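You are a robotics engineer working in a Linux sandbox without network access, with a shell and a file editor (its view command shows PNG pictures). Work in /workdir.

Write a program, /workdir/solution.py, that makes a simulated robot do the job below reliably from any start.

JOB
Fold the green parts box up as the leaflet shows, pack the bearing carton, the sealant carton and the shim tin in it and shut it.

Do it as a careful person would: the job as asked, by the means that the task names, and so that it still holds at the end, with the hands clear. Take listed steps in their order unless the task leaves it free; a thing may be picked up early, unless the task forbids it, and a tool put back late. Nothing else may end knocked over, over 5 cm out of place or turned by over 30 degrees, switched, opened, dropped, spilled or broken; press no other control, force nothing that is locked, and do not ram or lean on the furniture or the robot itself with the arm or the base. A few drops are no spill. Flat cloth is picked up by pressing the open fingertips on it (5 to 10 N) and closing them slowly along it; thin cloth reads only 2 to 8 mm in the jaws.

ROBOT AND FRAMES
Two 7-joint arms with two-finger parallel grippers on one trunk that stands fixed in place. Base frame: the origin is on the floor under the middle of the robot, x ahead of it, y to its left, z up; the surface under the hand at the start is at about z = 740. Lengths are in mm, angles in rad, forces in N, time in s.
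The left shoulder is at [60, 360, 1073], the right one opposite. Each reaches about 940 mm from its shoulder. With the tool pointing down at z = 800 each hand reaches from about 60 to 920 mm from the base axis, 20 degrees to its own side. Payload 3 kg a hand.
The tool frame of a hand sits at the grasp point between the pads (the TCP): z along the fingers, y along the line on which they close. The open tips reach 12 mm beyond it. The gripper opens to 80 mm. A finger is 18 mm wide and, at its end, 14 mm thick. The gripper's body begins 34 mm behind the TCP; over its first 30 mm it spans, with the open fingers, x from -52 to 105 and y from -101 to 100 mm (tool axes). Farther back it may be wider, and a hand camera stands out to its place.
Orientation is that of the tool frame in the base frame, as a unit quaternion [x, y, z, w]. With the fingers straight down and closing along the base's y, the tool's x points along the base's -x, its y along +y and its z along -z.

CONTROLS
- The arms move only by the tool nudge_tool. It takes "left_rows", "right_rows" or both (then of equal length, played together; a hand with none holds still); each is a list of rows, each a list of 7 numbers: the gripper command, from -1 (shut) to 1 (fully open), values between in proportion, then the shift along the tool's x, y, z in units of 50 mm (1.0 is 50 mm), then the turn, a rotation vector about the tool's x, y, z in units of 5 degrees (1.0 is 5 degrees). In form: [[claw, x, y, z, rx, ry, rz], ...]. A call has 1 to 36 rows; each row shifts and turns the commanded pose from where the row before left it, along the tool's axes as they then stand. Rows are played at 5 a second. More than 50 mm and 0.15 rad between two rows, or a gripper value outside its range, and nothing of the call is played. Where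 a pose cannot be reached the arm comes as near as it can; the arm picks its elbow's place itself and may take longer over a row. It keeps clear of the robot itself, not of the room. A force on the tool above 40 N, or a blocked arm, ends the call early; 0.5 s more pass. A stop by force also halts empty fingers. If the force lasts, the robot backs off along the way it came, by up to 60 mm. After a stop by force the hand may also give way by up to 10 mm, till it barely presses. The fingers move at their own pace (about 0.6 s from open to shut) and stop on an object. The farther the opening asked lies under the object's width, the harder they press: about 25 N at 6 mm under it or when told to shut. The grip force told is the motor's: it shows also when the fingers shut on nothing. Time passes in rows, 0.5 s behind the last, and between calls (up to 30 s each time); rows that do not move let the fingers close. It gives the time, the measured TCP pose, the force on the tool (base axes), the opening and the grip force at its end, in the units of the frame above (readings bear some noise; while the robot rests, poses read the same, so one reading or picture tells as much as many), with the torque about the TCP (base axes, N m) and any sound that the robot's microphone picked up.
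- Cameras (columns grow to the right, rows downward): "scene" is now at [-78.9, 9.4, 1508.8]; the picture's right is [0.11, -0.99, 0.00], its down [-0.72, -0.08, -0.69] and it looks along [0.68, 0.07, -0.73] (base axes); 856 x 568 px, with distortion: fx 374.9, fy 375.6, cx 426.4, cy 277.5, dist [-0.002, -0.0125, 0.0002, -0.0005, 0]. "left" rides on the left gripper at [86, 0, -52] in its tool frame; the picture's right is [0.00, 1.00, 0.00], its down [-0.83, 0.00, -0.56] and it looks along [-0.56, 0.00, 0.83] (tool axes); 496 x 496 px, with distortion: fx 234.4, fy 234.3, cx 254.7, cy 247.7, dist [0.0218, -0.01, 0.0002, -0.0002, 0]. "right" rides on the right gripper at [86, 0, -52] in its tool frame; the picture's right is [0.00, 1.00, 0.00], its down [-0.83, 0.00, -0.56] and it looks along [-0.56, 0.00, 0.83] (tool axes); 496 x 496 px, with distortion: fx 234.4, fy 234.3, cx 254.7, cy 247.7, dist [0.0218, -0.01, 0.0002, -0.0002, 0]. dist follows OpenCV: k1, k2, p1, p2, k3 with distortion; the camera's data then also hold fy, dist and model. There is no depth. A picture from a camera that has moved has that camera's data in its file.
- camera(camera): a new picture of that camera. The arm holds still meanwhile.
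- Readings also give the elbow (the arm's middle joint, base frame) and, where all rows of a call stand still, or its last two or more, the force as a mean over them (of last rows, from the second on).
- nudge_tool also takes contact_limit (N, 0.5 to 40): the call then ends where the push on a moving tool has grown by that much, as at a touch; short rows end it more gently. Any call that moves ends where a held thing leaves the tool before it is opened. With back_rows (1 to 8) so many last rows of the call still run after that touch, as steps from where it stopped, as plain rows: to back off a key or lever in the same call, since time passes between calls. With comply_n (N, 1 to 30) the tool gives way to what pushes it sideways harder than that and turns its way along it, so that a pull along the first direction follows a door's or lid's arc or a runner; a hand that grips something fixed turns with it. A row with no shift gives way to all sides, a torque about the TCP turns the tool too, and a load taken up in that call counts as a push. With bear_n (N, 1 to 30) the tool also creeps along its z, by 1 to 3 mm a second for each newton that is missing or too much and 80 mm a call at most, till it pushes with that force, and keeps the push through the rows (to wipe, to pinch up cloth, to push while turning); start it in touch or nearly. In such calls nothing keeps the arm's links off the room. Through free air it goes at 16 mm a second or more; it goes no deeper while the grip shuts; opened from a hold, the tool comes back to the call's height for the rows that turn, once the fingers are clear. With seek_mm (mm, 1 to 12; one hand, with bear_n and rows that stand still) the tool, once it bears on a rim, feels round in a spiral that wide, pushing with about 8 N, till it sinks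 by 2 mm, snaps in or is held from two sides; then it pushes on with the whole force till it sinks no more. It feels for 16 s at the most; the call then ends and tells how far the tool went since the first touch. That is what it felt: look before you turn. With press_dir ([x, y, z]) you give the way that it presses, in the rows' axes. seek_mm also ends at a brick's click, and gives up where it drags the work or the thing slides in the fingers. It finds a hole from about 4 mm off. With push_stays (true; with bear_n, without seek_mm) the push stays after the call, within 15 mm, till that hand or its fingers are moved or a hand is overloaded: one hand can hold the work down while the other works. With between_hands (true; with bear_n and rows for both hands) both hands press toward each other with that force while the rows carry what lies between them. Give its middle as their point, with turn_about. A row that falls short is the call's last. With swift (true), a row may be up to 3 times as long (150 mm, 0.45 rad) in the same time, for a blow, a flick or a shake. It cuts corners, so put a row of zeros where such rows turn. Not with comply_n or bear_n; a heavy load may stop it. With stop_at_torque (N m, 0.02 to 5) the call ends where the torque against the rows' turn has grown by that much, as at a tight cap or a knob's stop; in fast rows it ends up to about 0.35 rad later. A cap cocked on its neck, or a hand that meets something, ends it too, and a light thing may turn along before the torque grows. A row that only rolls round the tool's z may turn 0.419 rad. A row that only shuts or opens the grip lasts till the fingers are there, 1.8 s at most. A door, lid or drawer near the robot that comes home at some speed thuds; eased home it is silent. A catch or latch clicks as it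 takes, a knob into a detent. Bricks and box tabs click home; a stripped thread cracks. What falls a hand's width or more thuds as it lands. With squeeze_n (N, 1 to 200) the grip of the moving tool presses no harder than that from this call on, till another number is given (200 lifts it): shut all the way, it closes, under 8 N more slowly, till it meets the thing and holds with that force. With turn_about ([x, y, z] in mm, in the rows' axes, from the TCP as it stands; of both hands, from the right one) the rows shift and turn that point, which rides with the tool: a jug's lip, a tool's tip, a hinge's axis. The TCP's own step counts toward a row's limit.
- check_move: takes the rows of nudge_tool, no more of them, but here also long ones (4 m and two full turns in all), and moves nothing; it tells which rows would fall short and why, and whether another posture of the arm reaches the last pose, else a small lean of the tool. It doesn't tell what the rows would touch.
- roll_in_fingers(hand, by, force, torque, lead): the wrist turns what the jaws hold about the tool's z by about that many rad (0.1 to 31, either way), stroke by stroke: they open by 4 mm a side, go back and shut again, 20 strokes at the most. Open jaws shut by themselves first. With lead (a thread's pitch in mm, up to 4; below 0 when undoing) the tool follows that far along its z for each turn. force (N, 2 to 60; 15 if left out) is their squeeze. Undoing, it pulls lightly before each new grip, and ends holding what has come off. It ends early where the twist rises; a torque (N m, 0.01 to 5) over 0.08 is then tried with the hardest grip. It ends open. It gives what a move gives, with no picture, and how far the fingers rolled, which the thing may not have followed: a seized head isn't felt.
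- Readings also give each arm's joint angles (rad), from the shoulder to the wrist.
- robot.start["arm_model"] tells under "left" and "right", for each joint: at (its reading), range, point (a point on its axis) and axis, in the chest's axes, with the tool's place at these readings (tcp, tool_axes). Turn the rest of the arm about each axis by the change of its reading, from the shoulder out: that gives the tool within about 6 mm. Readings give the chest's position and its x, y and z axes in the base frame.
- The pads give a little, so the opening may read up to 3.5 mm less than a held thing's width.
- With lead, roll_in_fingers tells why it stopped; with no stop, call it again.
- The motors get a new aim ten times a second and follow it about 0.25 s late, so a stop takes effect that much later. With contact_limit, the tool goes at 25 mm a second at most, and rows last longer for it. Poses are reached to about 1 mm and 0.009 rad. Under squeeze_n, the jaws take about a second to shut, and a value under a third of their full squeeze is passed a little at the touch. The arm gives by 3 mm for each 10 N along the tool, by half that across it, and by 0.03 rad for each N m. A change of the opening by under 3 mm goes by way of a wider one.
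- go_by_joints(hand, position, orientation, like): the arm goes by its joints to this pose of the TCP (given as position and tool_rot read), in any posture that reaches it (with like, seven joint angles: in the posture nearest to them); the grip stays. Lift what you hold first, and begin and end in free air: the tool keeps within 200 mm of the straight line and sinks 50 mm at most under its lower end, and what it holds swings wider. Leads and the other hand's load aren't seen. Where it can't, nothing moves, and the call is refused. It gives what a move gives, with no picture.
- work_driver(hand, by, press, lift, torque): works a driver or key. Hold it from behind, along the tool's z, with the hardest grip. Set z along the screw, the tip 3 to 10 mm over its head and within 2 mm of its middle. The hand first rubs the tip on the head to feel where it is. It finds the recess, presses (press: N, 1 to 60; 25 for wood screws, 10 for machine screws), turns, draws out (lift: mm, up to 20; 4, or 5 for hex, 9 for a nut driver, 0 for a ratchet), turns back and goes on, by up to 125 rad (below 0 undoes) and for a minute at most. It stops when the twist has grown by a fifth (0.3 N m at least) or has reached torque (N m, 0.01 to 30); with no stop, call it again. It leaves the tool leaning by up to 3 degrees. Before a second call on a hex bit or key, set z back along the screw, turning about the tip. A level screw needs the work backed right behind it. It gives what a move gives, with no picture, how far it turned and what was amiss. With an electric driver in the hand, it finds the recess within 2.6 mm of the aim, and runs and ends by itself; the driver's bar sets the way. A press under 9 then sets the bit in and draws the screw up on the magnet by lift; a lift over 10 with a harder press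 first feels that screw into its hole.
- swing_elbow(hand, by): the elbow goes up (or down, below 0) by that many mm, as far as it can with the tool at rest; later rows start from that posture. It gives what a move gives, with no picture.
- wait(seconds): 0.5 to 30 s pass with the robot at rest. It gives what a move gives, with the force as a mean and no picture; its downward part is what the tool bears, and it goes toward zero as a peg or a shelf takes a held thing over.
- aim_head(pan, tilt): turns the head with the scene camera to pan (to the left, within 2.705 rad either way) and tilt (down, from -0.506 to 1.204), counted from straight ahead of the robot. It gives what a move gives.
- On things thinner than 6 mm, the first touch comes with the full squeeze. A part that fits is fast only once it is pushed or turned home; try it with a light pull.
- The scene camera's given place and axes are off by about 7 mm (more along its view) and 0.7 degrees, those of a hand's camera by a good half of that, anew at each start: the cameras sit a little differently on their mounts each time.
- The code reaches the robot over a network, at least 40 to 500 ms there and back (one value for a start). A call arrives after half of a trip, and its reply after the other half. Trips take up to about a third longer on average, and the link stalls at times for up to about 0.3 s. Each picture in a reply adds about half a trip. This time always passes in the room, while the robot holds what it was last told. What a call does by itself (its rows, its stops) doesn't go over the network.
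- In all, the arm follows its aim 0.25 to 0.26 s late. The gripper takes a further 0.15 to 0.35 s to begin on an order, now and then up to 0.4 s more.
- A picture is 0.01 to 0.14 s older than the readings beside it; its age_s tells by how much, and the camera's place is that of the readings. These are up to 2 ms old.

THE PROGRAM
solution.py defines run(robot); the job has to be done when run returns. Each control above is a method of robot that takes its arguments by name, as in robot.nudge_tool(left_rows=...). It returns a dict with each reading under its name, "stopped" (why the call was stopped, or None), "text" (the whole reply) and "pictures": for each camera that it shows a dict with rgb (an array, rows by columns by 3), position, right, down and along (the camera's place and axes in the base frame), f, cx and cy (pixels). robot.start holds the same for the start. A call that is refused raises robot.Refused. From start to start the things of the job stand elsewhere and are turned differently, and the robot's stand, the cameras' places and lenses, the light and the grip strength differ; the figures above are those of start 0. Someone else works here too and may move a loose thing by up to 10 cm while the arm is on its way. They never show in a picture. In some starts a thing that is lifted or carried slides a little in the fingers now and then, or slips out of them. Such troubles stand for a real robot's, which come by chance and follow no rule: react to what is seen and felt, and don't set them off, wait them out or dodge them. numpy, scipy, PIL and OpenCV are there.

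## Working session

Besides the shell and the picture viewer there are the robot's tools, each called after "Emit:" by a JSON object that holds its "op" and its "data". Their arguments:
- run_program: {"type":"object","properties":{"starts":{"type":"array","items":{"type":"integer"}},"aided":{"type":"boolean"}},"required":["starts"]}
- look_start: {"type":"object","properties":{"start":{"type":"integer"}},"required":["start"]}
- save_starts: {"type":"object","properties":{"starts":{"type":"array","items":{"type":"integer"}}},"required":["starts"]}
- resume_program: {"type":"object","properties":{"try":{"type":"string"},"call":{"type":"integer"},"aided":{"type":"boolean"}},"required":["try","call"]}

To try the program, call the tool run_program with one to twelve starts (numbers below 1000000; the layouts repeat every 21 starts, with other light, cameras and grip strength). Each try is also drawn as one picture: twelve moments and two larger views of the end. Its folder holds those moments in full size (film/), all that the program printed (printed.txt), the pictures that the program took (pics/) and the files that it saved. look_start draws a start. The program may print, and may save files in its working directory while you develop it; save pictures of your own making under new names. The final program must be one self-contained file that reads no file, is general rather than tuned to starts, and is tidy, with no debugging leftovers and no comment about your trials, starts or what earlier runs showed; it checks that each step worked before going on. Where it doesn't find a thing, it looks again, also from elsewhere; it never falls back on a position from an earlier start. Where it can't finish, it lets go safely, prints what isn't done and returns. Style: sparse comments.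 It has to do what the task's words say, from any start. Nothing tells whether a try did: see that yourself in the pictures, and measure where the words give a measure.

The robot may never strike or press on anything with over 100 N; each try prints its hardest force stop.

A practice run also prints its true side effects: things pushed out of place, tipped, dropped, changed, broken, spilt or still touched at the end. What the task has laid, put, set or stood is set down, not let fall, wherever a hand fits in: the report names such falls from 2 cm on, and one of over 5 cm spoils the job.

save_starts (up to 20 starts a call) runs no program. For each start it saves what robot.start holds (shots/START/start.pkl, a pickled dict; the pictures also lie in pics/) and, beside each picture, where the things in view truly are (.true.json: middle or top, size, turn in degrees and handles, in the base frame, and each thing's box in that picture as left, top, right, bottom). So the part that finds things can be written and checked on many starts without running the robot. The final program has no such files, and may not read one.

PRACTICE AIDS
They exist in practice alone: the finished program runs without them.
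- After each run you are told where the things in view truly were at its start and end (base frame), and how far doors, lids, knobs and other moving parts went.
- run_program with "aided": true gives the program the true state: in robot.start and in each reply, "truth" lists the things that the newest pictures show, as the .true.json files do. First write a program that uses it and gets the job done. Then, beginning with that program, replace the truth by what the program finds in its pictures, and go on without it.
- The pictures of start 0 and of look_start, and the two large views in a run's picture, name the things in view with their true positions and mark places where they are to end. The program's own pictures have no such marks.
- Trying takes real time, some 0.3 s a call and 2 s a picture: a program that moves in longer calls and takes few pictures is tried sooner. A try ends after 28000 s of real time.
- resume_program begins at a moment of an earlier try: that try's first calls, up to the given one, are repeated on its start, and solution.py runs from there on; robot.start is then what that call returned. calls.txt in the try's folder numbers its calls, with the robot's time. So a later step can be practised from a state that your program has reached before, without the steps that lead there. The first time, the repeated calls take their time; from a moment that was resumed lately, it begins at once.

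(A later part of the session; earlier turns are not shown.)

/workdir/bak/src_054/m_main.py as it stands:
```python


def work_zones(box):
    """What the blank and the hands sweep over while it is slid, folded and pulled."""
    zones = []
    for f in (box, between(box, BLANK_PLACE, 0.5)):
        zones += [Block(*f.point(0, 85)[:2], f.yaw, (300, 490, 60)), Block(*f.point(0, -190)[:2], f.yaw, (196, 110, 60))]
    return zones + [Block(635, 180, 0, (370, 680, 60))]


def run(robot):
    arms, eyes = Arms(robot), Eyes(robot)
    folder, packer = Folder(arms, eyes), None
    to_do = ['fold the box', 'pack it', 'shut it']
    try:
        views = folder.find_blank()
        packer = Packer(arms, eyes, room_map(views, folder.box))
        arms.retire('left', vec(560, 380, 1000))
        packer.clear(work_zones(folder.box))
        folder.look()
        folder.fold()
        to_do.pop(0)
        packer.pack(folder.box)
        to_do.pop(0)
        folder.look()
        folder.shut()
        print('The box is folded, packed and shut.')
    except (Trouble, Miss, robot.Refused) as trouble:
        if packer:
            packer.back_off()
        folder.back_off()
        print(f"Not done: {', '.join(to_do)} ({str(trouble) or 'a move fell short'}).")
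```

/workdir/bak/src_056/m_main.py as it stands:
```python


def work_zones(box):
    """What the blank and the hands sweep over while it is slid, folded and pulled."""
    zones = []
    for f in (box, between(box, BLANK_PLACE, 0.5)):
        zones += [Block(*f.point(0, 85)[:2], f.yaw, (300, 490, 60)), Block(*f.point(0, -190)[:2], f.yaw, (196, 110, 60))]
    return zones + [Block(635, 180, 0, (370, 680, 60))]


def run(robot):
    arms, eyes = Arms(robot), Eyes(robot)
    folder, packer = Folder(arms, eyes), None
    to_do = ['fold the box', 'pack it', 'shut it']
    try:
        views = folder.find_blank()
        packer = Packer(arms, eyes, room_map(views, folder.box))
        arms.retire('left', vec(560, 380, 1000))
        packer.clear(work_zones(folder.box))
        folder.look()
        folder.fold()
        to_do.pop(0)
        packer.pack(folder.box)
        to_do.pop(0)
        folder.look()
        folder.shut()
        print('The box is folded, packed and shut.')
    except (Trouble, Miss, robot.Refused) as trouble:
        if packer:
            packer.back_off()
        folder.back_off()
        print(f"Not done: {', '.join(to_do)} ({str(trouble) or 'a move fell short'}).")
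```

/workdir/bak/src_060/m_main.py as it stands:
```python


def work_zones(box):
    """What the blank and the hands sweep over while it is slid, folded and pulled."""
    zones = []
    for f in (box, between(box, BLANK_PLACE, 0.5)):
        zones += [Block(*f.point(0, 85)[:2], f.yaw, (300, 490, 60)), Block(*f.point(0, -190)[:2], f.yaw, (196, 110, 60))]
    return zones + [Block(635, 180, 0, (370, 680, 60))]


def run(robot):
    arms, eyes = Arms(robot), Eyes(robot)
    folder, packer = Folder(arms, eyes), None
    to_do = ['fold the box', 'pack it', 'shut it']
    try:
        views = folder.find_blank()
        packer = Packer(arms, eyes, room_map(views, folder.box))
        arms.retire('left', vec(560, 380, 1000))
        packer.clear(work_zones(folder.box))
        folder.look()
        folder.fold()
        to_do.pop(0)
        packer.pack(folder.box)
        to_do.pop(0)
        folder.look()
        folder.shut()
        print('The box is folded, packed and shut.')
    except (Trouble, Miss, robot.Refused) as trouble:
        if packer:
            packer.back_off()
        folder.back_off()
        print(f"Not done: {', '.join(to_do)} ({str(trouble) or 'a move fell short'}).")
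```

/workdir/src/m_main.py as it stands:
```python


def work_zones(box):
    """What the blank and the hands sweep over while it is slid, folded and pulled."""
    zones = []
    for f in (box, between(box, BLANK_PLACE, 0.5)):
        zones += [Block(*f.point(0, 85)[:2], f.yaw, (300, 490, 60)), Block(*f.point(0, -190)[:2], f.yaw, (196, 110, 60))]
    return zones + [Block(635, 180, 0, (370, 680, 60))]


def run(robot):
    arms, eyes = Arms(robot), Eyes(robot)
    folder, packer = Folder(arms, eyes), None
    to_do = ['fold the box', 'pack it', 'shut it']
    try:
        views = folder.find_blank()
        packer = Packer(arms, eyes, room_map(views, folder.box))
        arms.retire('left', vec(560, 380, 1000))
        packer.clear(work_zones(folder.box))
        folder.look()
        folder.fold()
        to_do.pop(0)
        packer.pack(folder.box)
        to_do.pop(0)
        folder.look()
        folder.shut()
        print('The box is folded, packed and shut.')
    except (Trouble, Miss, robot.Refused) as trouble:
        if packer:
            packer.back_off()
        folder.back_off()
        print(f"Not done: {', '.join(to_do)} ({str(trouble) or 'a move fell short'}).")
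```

```bash
cd /workdir; ls; cat build.sh; wc -l src/*.py solution.py; ls tmp bak
```

```text
__pycache__
bak
build.sh
pics
runs
shots
solution.py
src
start0
tmp
cd /workdir; cat src/a_core.py src/b_see.py src/c_fold.py src/d_pack.py src/m_main.py $([ "$1" = final ] || echo src/z_dbg.py) > solution.py; python3 -m py_compile solution.py
   236 src/a_core.py
   306 src/b_see.py
   488 src/c_fold.py
   321 src/d_pack.py
    32 src/m_main.py
   149 src/z_dbg.py
  1383 solution.py
  2915 total
bak:
solution_final_061.py
src_054
src_056
src_060

tmp:
a.py
a.txt
b.txt
b_old.py
e.py
e1.py
e2.py
e3.py
e4.py
e5.py
e6.py
e7.py
ends.py
g1.py
gap.py
k1.py
k2.py
k3.py
kin.py
lg.py
lib.py
lib0.py
ll.py
m.png
m2.png
mc.py
mock.py
mocklib.py
mont.py
ortho.py
post.png
pre.png
res.py
seq.py
slips.py
src_ctx5_old
t1.py
t10.py
t11.py
t12.py
t13.py
t14.py
t15.py
t16.py
t17.py
t18.pkl
t18.py
t2.py
t3.py
t30.py
t4.py
t5.py
t6.py
t7.py
t8.py
t9.py
t_park.py
vis.py
```

```bash
cd /workdir; cat src/d_pack.py
```

```text
class Block(Frame):
    """An upright block on the table: a thing to pack, or something to keep clear of."""

    def __init__(self, x, y, yaw, size, floor=0):
        super().__init__(x, y, yaw)
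        self.size, self.floor = vec(*size), floor

    def gap(self, points):
        out = np.abs(self.local(points) - [0, 0, self.floor + self.size[2] / 2]) - self.size / 2
        return (np.linalg.norm(np.maximum(out, 0), axis=1) + np.minimum(out[:, :2].max(axis=1), 0) * (out[:, 2] < 0)).min()

    def rim(self):
        t = np.linspace(-0.5, 0.5, 9)
        return self.origin + self.R.apply(np.array([(a, b, 0.3) for a in t for b in t if max(abs(a), abs(b)) == 0.5]) * self.size)


class Disc(Block):
    def gap(self, points):
        p = self.local(points)
        out = np.stack([np.hypot(p[:, 0], p[:, 1]) - self.size[0] / 2, p[:, 2] - self.floor - self.size[2]], axis=1)
        return (np.linalg.norm(np.maximum(out, 0), axis=1) + np.minimum(out.max(axis=1), 0)).min()

    def rim(self):
        return self.origin + np.array([(cosd(a), sind(a), 0.6) for a in range(0, 360, 15)]) * self.size / 2


def thing_at(name, x, y, yaw, floor=0):
    return (Disc if name == 'shim tin' else Block)(x, y, yaw, THINGS[name][0], floor)


@cache
def hand_hull(width):
    fingers = [(x, s * (width / 2 + y), z) for x in (-9, 9) for s in (-1, 1) for y, z in ((0, TIP), (14, TIP), (14, -7), (26, -25))]
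    body = [(x, y, -34) for x in (-20, 20) for y in np.linspace(-102, 102, 21)] + [(x, y, -34) for x in (-10, 0, 10) for y in (-102, 102)]
    mounts = [(x, y, -46) for x in (-55, -35, 50, 72, 105) for y in (-15, 15)]
    wrist = [(r * cosd(a), r * sind(a), z) for r, z in ((50, -100), (60, -150)) for a in range(0, 360, 30)]
    return np.array(fingers + body + mounts + wrist, float)


def in_reach(hand, p, R, spare=4):
    """Whether the arm is long enough for this pose and the wrist has the travel for it."""
    axis = R.apply(UP)
    d = np.append(SHOULDER[hand], 1073) - (p - 207 * axis)
    along = d @ axis
    yaw, lean = yaw_and_lean(hand, R)
    roll = wrap(yaw - np.degrees(np.arctan2(-d[1], -d[0])) - (45 if hand == 'right' else -45))
    cramped = np.linalg.norm(lean) > 23 and np.linalg.norm(p[:2] - SHOULDER[hand]) < 690
    return np.hypot(along, np.linalg.norm(d - along * axis) - 88) < 719 - spare and abs(roll) < 154 and not cramped


class Packer:
    """Finds and moves the three things."""
    BERTHS = {'bearing carton': (-29, 31), 'sealant carton': (40, 1), 'shim tin': (-29, -35)}
    STANDS = {'bearing carton': (624, -240, 0), 'sealant carton': (708, -228, 90), 'shim tin': (792, -240, 0)}
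    TIP_HEIGHT = 8

    def __init__(self, arms, eyes, room):
        self.arms, self.eyes, self.room = arms, eyes, room
        self.things, self.fixed, self.tray, self.held = {}, [], None, None
        self.margin = 3

    def in_tray(self, p):
        return self.tray is not None and np.abs(self.tray.local(p)[:2]).max() < 88

    def sight(self, view, name, least=0.72):
        score, x, y, _, yaw = find_thing(view, name)
        floor = 3 * self.in_tray(vec(x, y, TABLE))
        if floor:
            score, x, y, _, yaw = find_thing(view, name, floor)
        if score > least:
            self.things[name] = thing_at(name, x, y, yaw, floor)
        return score > least

    def survey(self, views, name):
        score, x, y, floor, yaw = survey_thing(views, name)
        ground = 3 * self.in_tray(vec(x, y, TABLE))
        if score > 0.6:
            self.things[name] = thing_at(name, x, y, yaw, floor if floor > ground + 6 else ground)
        return score > 0.6

    def perched(self):
        """The things that lean on the tray or lie on another."""
        return [name for name, thing in self.things.items() if thing.floor > 3]

    def find(self):
        """Look for all three things, from one place after another."""
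        missing = list(THINGS)
        spots = [(640, -140, 1000), (500, -130, 1000), (750, -140, 1000), (560, -260, 1020)]
        if self.tray:
            spots.insert(1, self.tray.point(15, -60, 230))
        else:
            spots.insert(3, (700, 20, 1000))
        views = []
        for spot in spots:
            self.arms.retire('right', vec(*spot))
            views += self.eyes.views('right')
            missing = [name for name in missing if not self.sight(views[-1], name)]
            if not missing and all(t.gap(self.things[name].rim()) > 2 for name in THINGS for t in self.others(name)):
                return
        missing = [name for name in THINGS if not self.survey(views, name) and name in missing]
        views += self.eyes.views('scene')
        for name in missing:
            covered = name in self.things and any(self.things[n].gap(self.things[name].rim()) < 25 for n in self.perched() if n != name)
            if not covered and not any(self.sight(view, name, least) for least in (0.62, 0.52) for view in views):
                raise Trouble(f'the {name} was not found')

    def clear_of(self, name, hull):
        cell = np.clip((hull[:, :2] - BENCH[0, 0, :2]) / 4, 0, vec(*self.room.shape) - 1).astype(int)
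        return self.room[cell[:, 0], cell[:, 1]].min() > 16 and all(t.gap(hull) > self.margin for t in self.others(name))

    def others(self, name):
        return [t for n, t in self.things.items() if n != name] + self.fixed

    def grasp(self, hand, name, thing, upright=False):
        """The best grasp (position, orientation, opening), or None. Far things are taken with the hand leant back."""
        length, width, _ = thing.size
        step = 15 if name == 'shim tin' else 90 if length == width else 180
        slack = 6 if name == 'shim tin' else length / 2 - 14
        home = inward(hand, thing.origin)[:2]
        stances = [(0, 0, 0)] if upright else list(product((0, 10, 20, 28, 35, 40, 45, 48), (0, 5, 9), (0, slack / 2, slack)))
        options = []
        for yaw, twist in product(thing.yaw + np.arange(0, 360, step), (0, -10, 10, -18, 18) if step == 90 and not upright else (0,)):
            yaw += twist
            x, y = vec(cosd(yaw), sind(yaw)), vec(-sind(yaw), cosd(yaw))
            x, y = x * np.sign(x @ home), y * np.sign(y @ home)
            for (lean, side, off), spare, rise in product(stances, (24,) if twist else (24, 12), (0, 4, 8) if thing.floor > 3 else (0, 4) if thing.floor else (0,)):
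                cost = lean + 4 * (side + abs(twist)) + off / 3 + (24 - spare) * 2 + 8 * rise + abs(wrap(yaw - YAW_MID[hand])) / 30
                options.append((cost, yaw, lean * x + side * y, np.append(off * x, thing.floor + rise), width + spare))
        for _, yaw, lean, off, opening in sorted(options, key=lambda o: o[0]):
            R = attitude(yaw, lean)
            p = thing.origin + off + UP * (4 + tip_drop(R, opening) if lean.any() else TIP + self.TIP_HEIGHT)
            if in_reach(hand, p, R):
                hull = p + R.apply(hand_hull(opening))
                if hull[:, 2].min() > TABLE + 3.5 and self.clear_of(name, hull):
                    return p, R, opening

    def holds(self, hand, name):
        return THINGS[name][0][1] - 13 < self.arms.opening(hand) < THINGS[name][0][1] + 4

    def take(self, hand, name, upright=False):
        """Take the thing after a close look at it; the hand's pose, or None if it has moved or slipped."""
        arms = self.arms
        for attempt in range(2):
            thought = self.things[name]
            grasp = self.grasp(hand, name, thought, upright)
            if not grasp:
                return None
            arms.fly({hand: (grasp[0] + 65 * UP, grasp[1], 80)})
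            if name in self.perched():
                break
            if not self.sight(self.eyes.views(hand)[0], name, 0.6):
                # Glare may hide the colours, so it is looked at from farther back as well.
                arms.shift(hand, 70 * UP + 60 * inward(hand, grasp[0]), free=True)
                if not self.sight(self.eyes.views(hand)[0], name, 0.6):
                    return None
            if np.linalg.norm(self.things[name].origin - thought.origin) < 15:
                break
        else:
            return None
        grasp = self.grasp(hand, name, self.things[name], upright)
        if not grasp:
            return None
        p, R, opening = grasp
        arms.fly({hand: (p + (65 if self.things[name].floor else 24) * UP, R, opening)}, 70)
        if not arms.go(hand, p, step=4, contact_limit=6):
            # A thing that leans on the tray stops the palm early, but may lie between the pads all the same.
            self.margin = min(self.margin + 2, 7)
            arms.shift(hand, 1.5 * UP)
        if arms.aim[hand][0][2] < p[2] + 30:
            arms.grip(hand, 0)
            if self.holds(hand, name):
                self.held, self.margin = (hand, name), 3
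                return np.append(p[:2], arms.aim[hand][0][2]), R
        self.release(hand, opening)

    def release(self, hand, opening):
        self.held = None
        self.arms.grip(hand, opening)
        self.arms.shift(hand, 75 * UP, free=True)

    def bring(self, hand, name, path):
        """Carry the held thing along the path and set it down at its end; False if it was lost on the way."""
        arms, (p, R) = self.arms, path[-1]
        for goal in path[:-1] + [(p + 14 * UP, R)]:
            for _ in range(2):
                if arms.play({hand: [goal]}, step=20, free=True) or not self.holds(hand, name):
                    break
            if not self.holds(hand, name):
                self.release(hand, 70)
                return False
        arms.touch(hand, -17 * UP, 2.5)
        self.release(hand, THINGS[name][0][1] + 9)
        return True

    def astray(self, name, x, y, yaw):
        """How far this is from the thing's own stand beside the work."""
        x0, y0, yaw0 = self.STANDS[name]
        return np.hypot(x - x0, y - y0) + abs(wrap(yaw - yaw0, 0, 180 if name == 'sealant carton' else 90)) / 2 * (name != 'shim tin')

    def stand(self, hand, name, grasp, zones):
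        """Where to put a thing out of the zones, or at least in easy reach: (cost, the thing there, the hand's pose) or None."""
        thing, others = self.things[name], self.others(name)
        span = 180 if name == 'sealant carton' else 90
        spins = {0} if name == 'shim tin' else {wrap(-thing.yaw, 0, span), wrap(90 - thing.yaw, 0, span), 0}
        options = sorted((self.astray(name, x, y, thing.yaw + spin), x, y, spin) for x, y, spin in product(range(612, 850, 12), range(-264, 100, 12), spins))
        for avoided, room in ((zones, 30), (zones, 16), (zones[:1], 25)):
            for cost, x, y, spin in options:
                to = thing_at(name, x, y, thing.yaw + spin)
                rim = to.rim()
                if rim[:, 0].min() < 590 or rim[:, 1].min() < -296 or any(z.gap(rim) < 8 for z in avoided) or any(t.gap(rim) < room for t in others):
                    continue
                p, R = to.point(*thing.local(grasp[0])) - thing.floor * UP, turn(UP, spin) * grasp[1]
                if in_reach(hand, p, R) and self.clear_of(name, p + R.apply(hand_hull(thing.size[1] + 9))) and self.grasp('right', name, to, True):
                    return cost, to, (p, R)

    def awkward(self, names, zones=()):
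        """Those of the things that lie in the zones or where the right hand can't take them upright."""
        return [n for n in names if any(z.gap(self.things[n].rim()) < 0 for z in zones) or not self.grasp('right', n, self.things[n], True)]

    def next_move(self, pending, zones, depth):
        """(hand, name) for the first of so many moves after which nothing is pending, or None."""
        names, moves = pending(), []
        for name in names if len(names) == depth else THINGS if len(names) < depth else ():
            thing = self.things[name]
            for hand in () if self.in_tray(thing.origin) else HANDS[::-1]:
                grasp = self.grasp(hand, name, thing)
                stand = grasp and self.stand(hand, name, grasp, zones)
                in_the_way = any(n == name or thing.gap(self.things[n].rim()) < 25 for n in names)
                if stand and (in_the_way or stand[0] + 15 < self.astray(name, *thing.origin[:2], thing.yaw)):
                    moves.append((stand[0], name, hand, stand[1]))
                    break
        for _, name, hand, to in sorted(moves):
            thing, self.things[name] = self.things[name], to
            works = not pending() or self.next_move(pending, zones, depth - 1)
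            self.things[name] = thing
            if works:
                return hand, name

    def make_way(self, pending, zones):
        arms = self.arms
        move = next(filter(None, (self.next_move(pending, zones, depth) for depth in range(1, 6))), None)
        if not move:
            raise Trouble(f'the {pending()[0]} lies where it cannot be moved')
        hand, name = move
        if hand == 'left':
            arms.retire('right', vec(520, -330, 1000))
        grasp = self.take(hand, name)
        if grasp:
            p, R = (self.stand(hand, name, grasp, zones) or [grasp])[-1]
            self.bring(hand, name, [q[:2] for q in arms.flight(hand, p + 30 * UP, R, 0, grasp[0][2] - TABLE - TIP + 30)] + [(p, R)])
        if hand == 'left':
            arms.retire('left', vec(520, 330, 1000))

    def clear(self, zones):
        """Make room for folding; the first zone is the blank itself."""
        for _ in range(12):
            self.find()
            if not (self.perched() or self.awkward(THINGS, zones)):
                return
            try:
                self.make_way(self.perched if self.perched() else lambda: self.awkward(THINGS, zones), zones)
            except Miss:
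                self.back_off()
        raise Trouble('no room could be made for folding')

    def back_off(self):
        if self.held:
            hand, name = self.held
            self.arms.touch(hand, (TABLE + TIP + 3 - self.arms.aim[hand][0][2]) * UP, 2.5)
            self.release(hand, THINGS[name][0][1] + 12)

    def packed(self, name):
        return np.abs(self.tray.local(self.things[name].rim())[:, :2]).max() < 92

    def berth(self, name):
        """The hand's pose for setting the thing down in the tray, at its own place or the nearest free one."""
        inside = [t for n, t in self.things.items() if n != name and self.in_tray(t.origin)]
        places = sorted(product(range(-68, 69, 3), repeat=2), key=lambda q: np.hypot(*(vec(*q) - self.BERTHS[name])))
        for limit, yaw, (u, v) in product((76, 82), (90, 0), places):
            p, R = self.tray.point(u, v, 3 + TIP + self.TIP_HEIGHT), self.tray.tool(yaw)
            rim, fingers = thing_at(name, *p[:2], self.tray.yaw + yaw, 3).rim(), p + R.apply(hand_hull(THINGS[name][0][1] + 9)[:16])
            if np.abs(self.tray.local(rim)[:, :2]).max() < limit and np.abs(self.tray.local(fingers)[:, :2]).max() < 89:
                if all(t.gap(np.concatenate([rim, fingers])) > 2 for t in inside):
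                    return p, R
        raise Trouble(f'there is no room left for the {name}')

    def put_in(self, name):
        """True if the thing was set down in the tray."""
        p, R = self.berth(name)
        grasp = self.take('right', name, True)
        if not grasp:
            return False
        far = self.tray.local(grasp[0])[1] < -175 and name != 'sealant carton'
        path = [(grasp[0], 28 if far else 69, grasp[1]), (p, 69, R), (p, 3 - self.things[name].floor, R)]
        if not self.in_tray(grasp[0]):
            path.insert(1, (self.tray.point(self.tray.local(p)[0], -112 - THINGS[name][0][0] / 2), 69, R))
        return self.bring('right', name, [(np.append(q[:2], grasp[0][2] + height), Q) for q, height, Q in path])

    def pack(self, box):
        self.tray = box
        walls = [(0, -93, 186, 10), (0, 93, 186, 4), (-92, 0, 4, 190), (92, 0, 4, 190)]
        self.fixed = [Block(*box.point(u, v)[:2], box.yaw, (du, dv, 58 if v < 0 else 54)) for u, v, du, dv in walls]
        self.arms.retire('left', vec(520, 380, 1020))
        set_down = set()
        for _ in range(14):
            self.find()
            # A thing that has slipped into the tray is taken up again and set down, where the fingers fit.
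            names = [n for n in THINGS if not self.packed(n) or not (n in set_down or self.awkward([n]))]
            if not names:
                return
            name = min(names, key=lambda n: (n not in self.perched(), bool(self.awkward([n])), not self.packed(n)))
            try:
                if not self.awkward([name]) and self.put_in(name):
                    set_down.add(name)
                elif self.awkward([name]) and not self.packed(name):
                    self.make_way(lambda: self.awkward([name]), [Block(*box.point(0, 130)[:2], box.yaw, (250, 510, 60))])
            except Miss:
                self.back_off()
        raise Trouble(f'the {name} could not be packed')
```

```bash
cd /workdir; cat src/a_core.py src/m_main.py
```

```text
import re
from contextlib import suppress
from functools import cache
from itertools import product

import cv2
import numpy as np
from scipy.ndimage import map_coordinates
from scipy.optimize import least_squares
from scipy.spatial import ConvexHull
from scipy.spatial.transform import Rotation as Rot

TABLE = 740.0
TIP = 12.5
HANDS = ('left', 'right')
SHOULDER = {'left': np.array([60.0, 360.0]), 'right': np.array([60.0, -360.0])}
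YAW_MID = {'left': -65.0, 'right': 65.0}
DOWN = Rot.from_quat([0, 1, 0, 0])
UP = np.array([0.0, 0.0, 1.0])


class Trouble(Exception):
    """The job can't go on."""


class Miss(Exception):
    """This go at a step has failed; it may be tried again."""


def vec(*a):
    return np.array(a, float)


def turn(axis, deg):
    return Rot.from_rotvec(np.radians(deg) * np.asarray(axis, float))


def wrap(deg, mid=0.0, span=360.0):
    return (deg - mid + span / 2) % span - span / 2 + mid


def cosd(deg):
    return np.cos(np.radians(deg))


def sind(deg):
    return np.sin(np.radians(deg))


def inward(hand, p):
    way = np.append(SHOULDER[hand] - p[:2], 0)
    return way / np.linalg.norm(way)


def drawn_in(hand, p, radius=760):
    return p + inward(hand, p) * max(np.linalg.norm(p[:2] - SHOULDER[hand]) - radius, 0)


def attitude(yaw, lean=(0, 0)):
    """Fingers down, turned by yaw, with the wrist leant toward the level vector lean (degrees)."""
    return turn((-lean[1], lean[0], 0), 1) * turn(UP, yaw) * DOWN


def yaw_and_lean(hand, R):
    back = -R.apply(UP)
    side = np.hypot(back[0], back[1])
    lean = back[:2] / max(side, 1e-9) * np.degrees(np.arctan2(side, back[2]))
    x = (attitude(0, lean) * DOWN.inv()).inv().apply(-R.apply([1, 0, 0]))
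    return wrap(np.degrees(np.arctan2(x[1], x[0])), YAW_MID[hand]), lean


def tip_drop(R, width=0):
    """How far the lowest corner of the fingers lies under the TCP."""
    return max(-R.apply([x, y, TIP])[2] for x in (-9, 9) for y in (-width / 2 - 14, width / 2 + 14))


class Frame:
    """Level frame on the table. For the box: u across, v toward the lid, origin under the floor's middle."""

    def __init__(self, x, y, yaw):
        self.origin = vec(x, y, TABLE)
        self.yaw = yaw
        self.R = turn(UP, yaw)

    def point(self, u, v, z=0):
        return self.origin + self.R.apply([u, v, z])

    def way(self, u, v, z=0):
        return self.R.apply([u, v, z])

    def local(self, p):
        return self.R.inv().apply(p - self.origin)

    def tool(self, yaw, lean_u=0, lean_v=0):
        return self.R * attitude(yaw, (lean_u, lean_v))


class Arms:
    """Moves the hands through poses given in the base frame."""

    def __init__(self, robot):
        self.robot = robot
        self.reply = robot.start
        self.width = {h: float(np.clip(self.opening(h), 0, 80)) for h in HANDS}
        self.aim = {h: self.pose(h) for h in HANDS}
        self.readings = {h: 1 for h in HANDS}
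        self.clicks = 0

    def note(self, reply):
        self.reply = reply
        self.clicks += (reply.get('heard') or '').count('click')

    def pose(self, hand):
        return vec(*self.reply[hand + '_position']), Rot.from_quat(self.reply[hand + '_tool_rot'])

    def force(self, hand):
        return vec(*self.reply.get(hand + '_mean force', self.reply[hand + '_force']))

    def opening(self, hand):
        return self.reply[hand + '_grip_width']

    def plan(self, paths, step):
        """Cut the paths into equally many short steps (position, orientation, opening)."""
        trail = {h: [(*self.aim[h], self.width[h])] for h in paths}
        for goals in zip(*paths.values()):
            legs = [(h, p - trail[h][-1][0], (trail[h][-1][1].inv() * R).as_rotvec(), w) for h, (p, R, *w) in zip(paths, goals)]
            n = int(np.ceil(max(max(1, np.linalg.norm(d) / step - 1e-6, np.linalg.norm(spin) / 0.14) for _, d, spin, _ in legs)))
            for h, d, spin, w in legs:
                p0, R0, w0 = trail[h][-1]
                trail[h] += [(p0 + d * i / n, R0 * Rot.from_rotvec(spin * i / n), w[0] if w else w0) for i in range(1, n + 1)]
        return trail

    def play(self, paths, step=40, press=None, free=False, **options):
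        """paths: for each hand equally many (position, orientation[, opening]). True if all was played."""
        trail = self.plan(paths, step)
        first = next(iter(paths))
        if press is not None:
            options['press_dir'] = self.aim[first][1].inv().apply(press).tolist()
        for i in range(0, len(trail[first]) - 1, 36):
            parts = {h: trail[h][i:i + 37] for h in paths}
            rows = {h + '_rows': [[float(x) for x in (w / 40 - 1, *R0.inv().apply(p - p0) / 50, *np.degrees((R0.inv() * R).as_rotvec()) / 5)]
                                  for (p0, R0, _), (p, R, w) in zip(part, part[1:])] for h, part in parts.items()}
            self.note(self.robot.nudge_tool(**rows, **options))
            text = self.reply['text']
            cut = bool(self.reply['stopped']) or 'out of reach' in text
            for h, part in parts.items():
                self.aim[h], self.width[h] = part[-1][:2], part[-1][2]
                if cut and 'as much as was asked' not in text:
                    self.aim[h], self.readings[h] = self.pose(h), 0
                elif cut or 'bear_n' in options:
                    self.aim[h], self.readings[h] = (self.pose(h)[0], self.aim[h][1]), 0
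                elif free and np.linalg.norm(self.force(h)) < 2.5:
                    self.resync(h)
            row = re.search(r'stopped in row (\d+).{0,20}the held thing left', text)
            if row and i + int(row[1]) < len(trail[first]) - 1:
                return self.play({h: trail[h][i + int(row[1]) + 1:] for h in paths}, 49, press, free, **options)
            if cut:
                return bool(row)
        return True

    def resync(self, hand):
        """In free air the readings scatter about the commanded pose, so their mean is taken for it."""
        self.readings[hand] = min(self.readings[hand] + 1, 4)
        (p, R), (p1, R1), k = self.aim[hand], self.pose(hand), 1 / self.readings[hand]
        self.aim[hand] = (p + k * (p1 - p), R * Rot.from_rotvec(k * (R.inv() * R1).as_rotvec()))

    def must(self, paths, **options):
        if not self.play(paths, **options):
            raise Miss

    def go(self, hand, p, R=None, width=None, **options):
        R = self.aim[hand][1] if R is None else R
        return self.play({hand: [(p, R, self.width[hand] if width is None else width)]}, **options)

    def shift(self, hand, d, **options):
        return self.go(hand, self.aim[hand][0] + d, **options)

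    def stay(self, hand, rows=3, width=None, **options):
        return self.play({hand: [(*self.aim[hand], self.width[hand] if width is None else width)] * rows}, **options)

    def grip(self, hand, width, squeeze=200):
        """Set the fingers and wait till they stand still."""
        for _ in range(6):
            before = self.opening(hand)
            self.stay(hand, 4, width, squeeze_n=squeeze)
            now = self.opening(hand)
            if abs(now - width) < 1.5 or abs(now - before) < 0.5:
                break
        return now

    def wait(self, seconds):
        self.note(self.robot.wait(seconds=seconds))

    def flight(self, hand, p, R, width, over):
        p0, R0 = self.aim[hand]
        a, b = (vec(q[0], q[1], max(q[2], TABLE + TIP + over)) for q in (p0, p))
        (yaw0, lean0), (yaw1, lean1) = yaw_and_lean(hand, R0), yaw_and_lean(hand, R)
        path = [(a, R0, self.width[hand])]
        for t in (1 / 3, 2 / 3, 1):
            path.append((a + t * (b - a), attitude(yaw0 + t * (yaw1 - yaw0), lean0 + t * (lean1 - lean0)), width))
        return path + [(p, R, width)]

    def fly(self, goals, over=95, slack=4, step=48):
        """Up, across and down to the goals (position, orientation, opening) of one hand or both."""
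        off = np.inf
        for attempt in range(3):
            if off < 15:
                for h in goals:
                    self.aim[h], self.readings[h] = (self.pose(h)[0], self.aim[h][1]), 1
            self.play({h: [goal] if off < 15 else self.flight(h, *goal, over) for h, goal in goals.items()}, step, free=True)
            if self.reply['stopped'] and 'force' in self.reply['stopped']:
                break
            off = max(np.linalg.norm(self.pose(h)[0] - goal[0]) for h, goal in goals.items())
            if off < slack + attempt:
                return
        raise Miss

    def retire(self, hand, p):
        """Take the open hand to a place high over the bench, by its joints if the wrist has wound up."""
        if abs(self.reply[hand + '_joint angles'][4]) < 1.5:
            with suppress(Miss):
                return self.fly({hand: (p, attitude(0), 80)}, 180, 40)
        self.shift(hand, max(TABLE + 200 - self.aim[hand][0][2], 5) * UP, width=80)
        with suppress(self.robot.Refused):
            self.note(self.robot.go_by_joints(hand=hand, position=p.tolist(), orientation=[0, 1, 0, 0], like=[0, 0.3, 0, 1.9, 0, 1, 0]))
        self.aim[hand], self.readings[hand] = self.pose(hand), 1

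    def touch(self, hand, d, force=3):
        """Creep along d; True if something was met."""
        return not self.shift(hand, d, step=1.5, contact_limit=force)

    def lean_on(self, hand, force):
        """Press down harder, to about this force. The arm gives outward under load, so it is drawn in as well."""
        f = self.force(hand)
        more = max(force - f[2], 0)
        self.shift(hand, np.append(f[:2] / 5, -more / 2.1) + 0.1 * more * inward(hand, self.aim[hand][0]), step=1)


def work_zones(box):
    """What the blank and the hands sweep over while it is slid, folded and pulled."""
    zones = []
    for f in (box, between(box, BLANK_PLACE, 0.5)):
        zones += [Block(*f.point(0, 85)[:2], f.yaw, (300, 490, 60)), Block(*f.point(0, -190)[:2], f.yaw, (196, 110, 60))]
    return zones + [Block(635, 180, 0, (370, 680, 60))]


def run(robot):
    arms, eyes = Arms(robot), Eyes(robot)
    folder, packer = Folder(arms, eyes), None
    to_do = ['fold the box', 'pack it', 'shut it']
    try:
        views = folder.find_blank()
        packer = Packer(arms, eyes, room_map(views, folder.box))
        arms.retire('left', vec(560, 380, 1000))
        packer.clear(work_zones(folder.box))
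        folder.look()
        folder.fold()
        to_do.pop(0)
        packer.pack(folder.box)
        to_do.pop(0)
        folder.look()
        folder.shut()
        print('The box is folded, packed and shut.')
    except (Trouble, Miss, robot.Refused) as trouble:
        if packer:
            packer.back_off()
        folder.back_off()
        print(f"Not done: {', '.join(to_do)} ({str(trouble) or 'a move fell short'}).")
```

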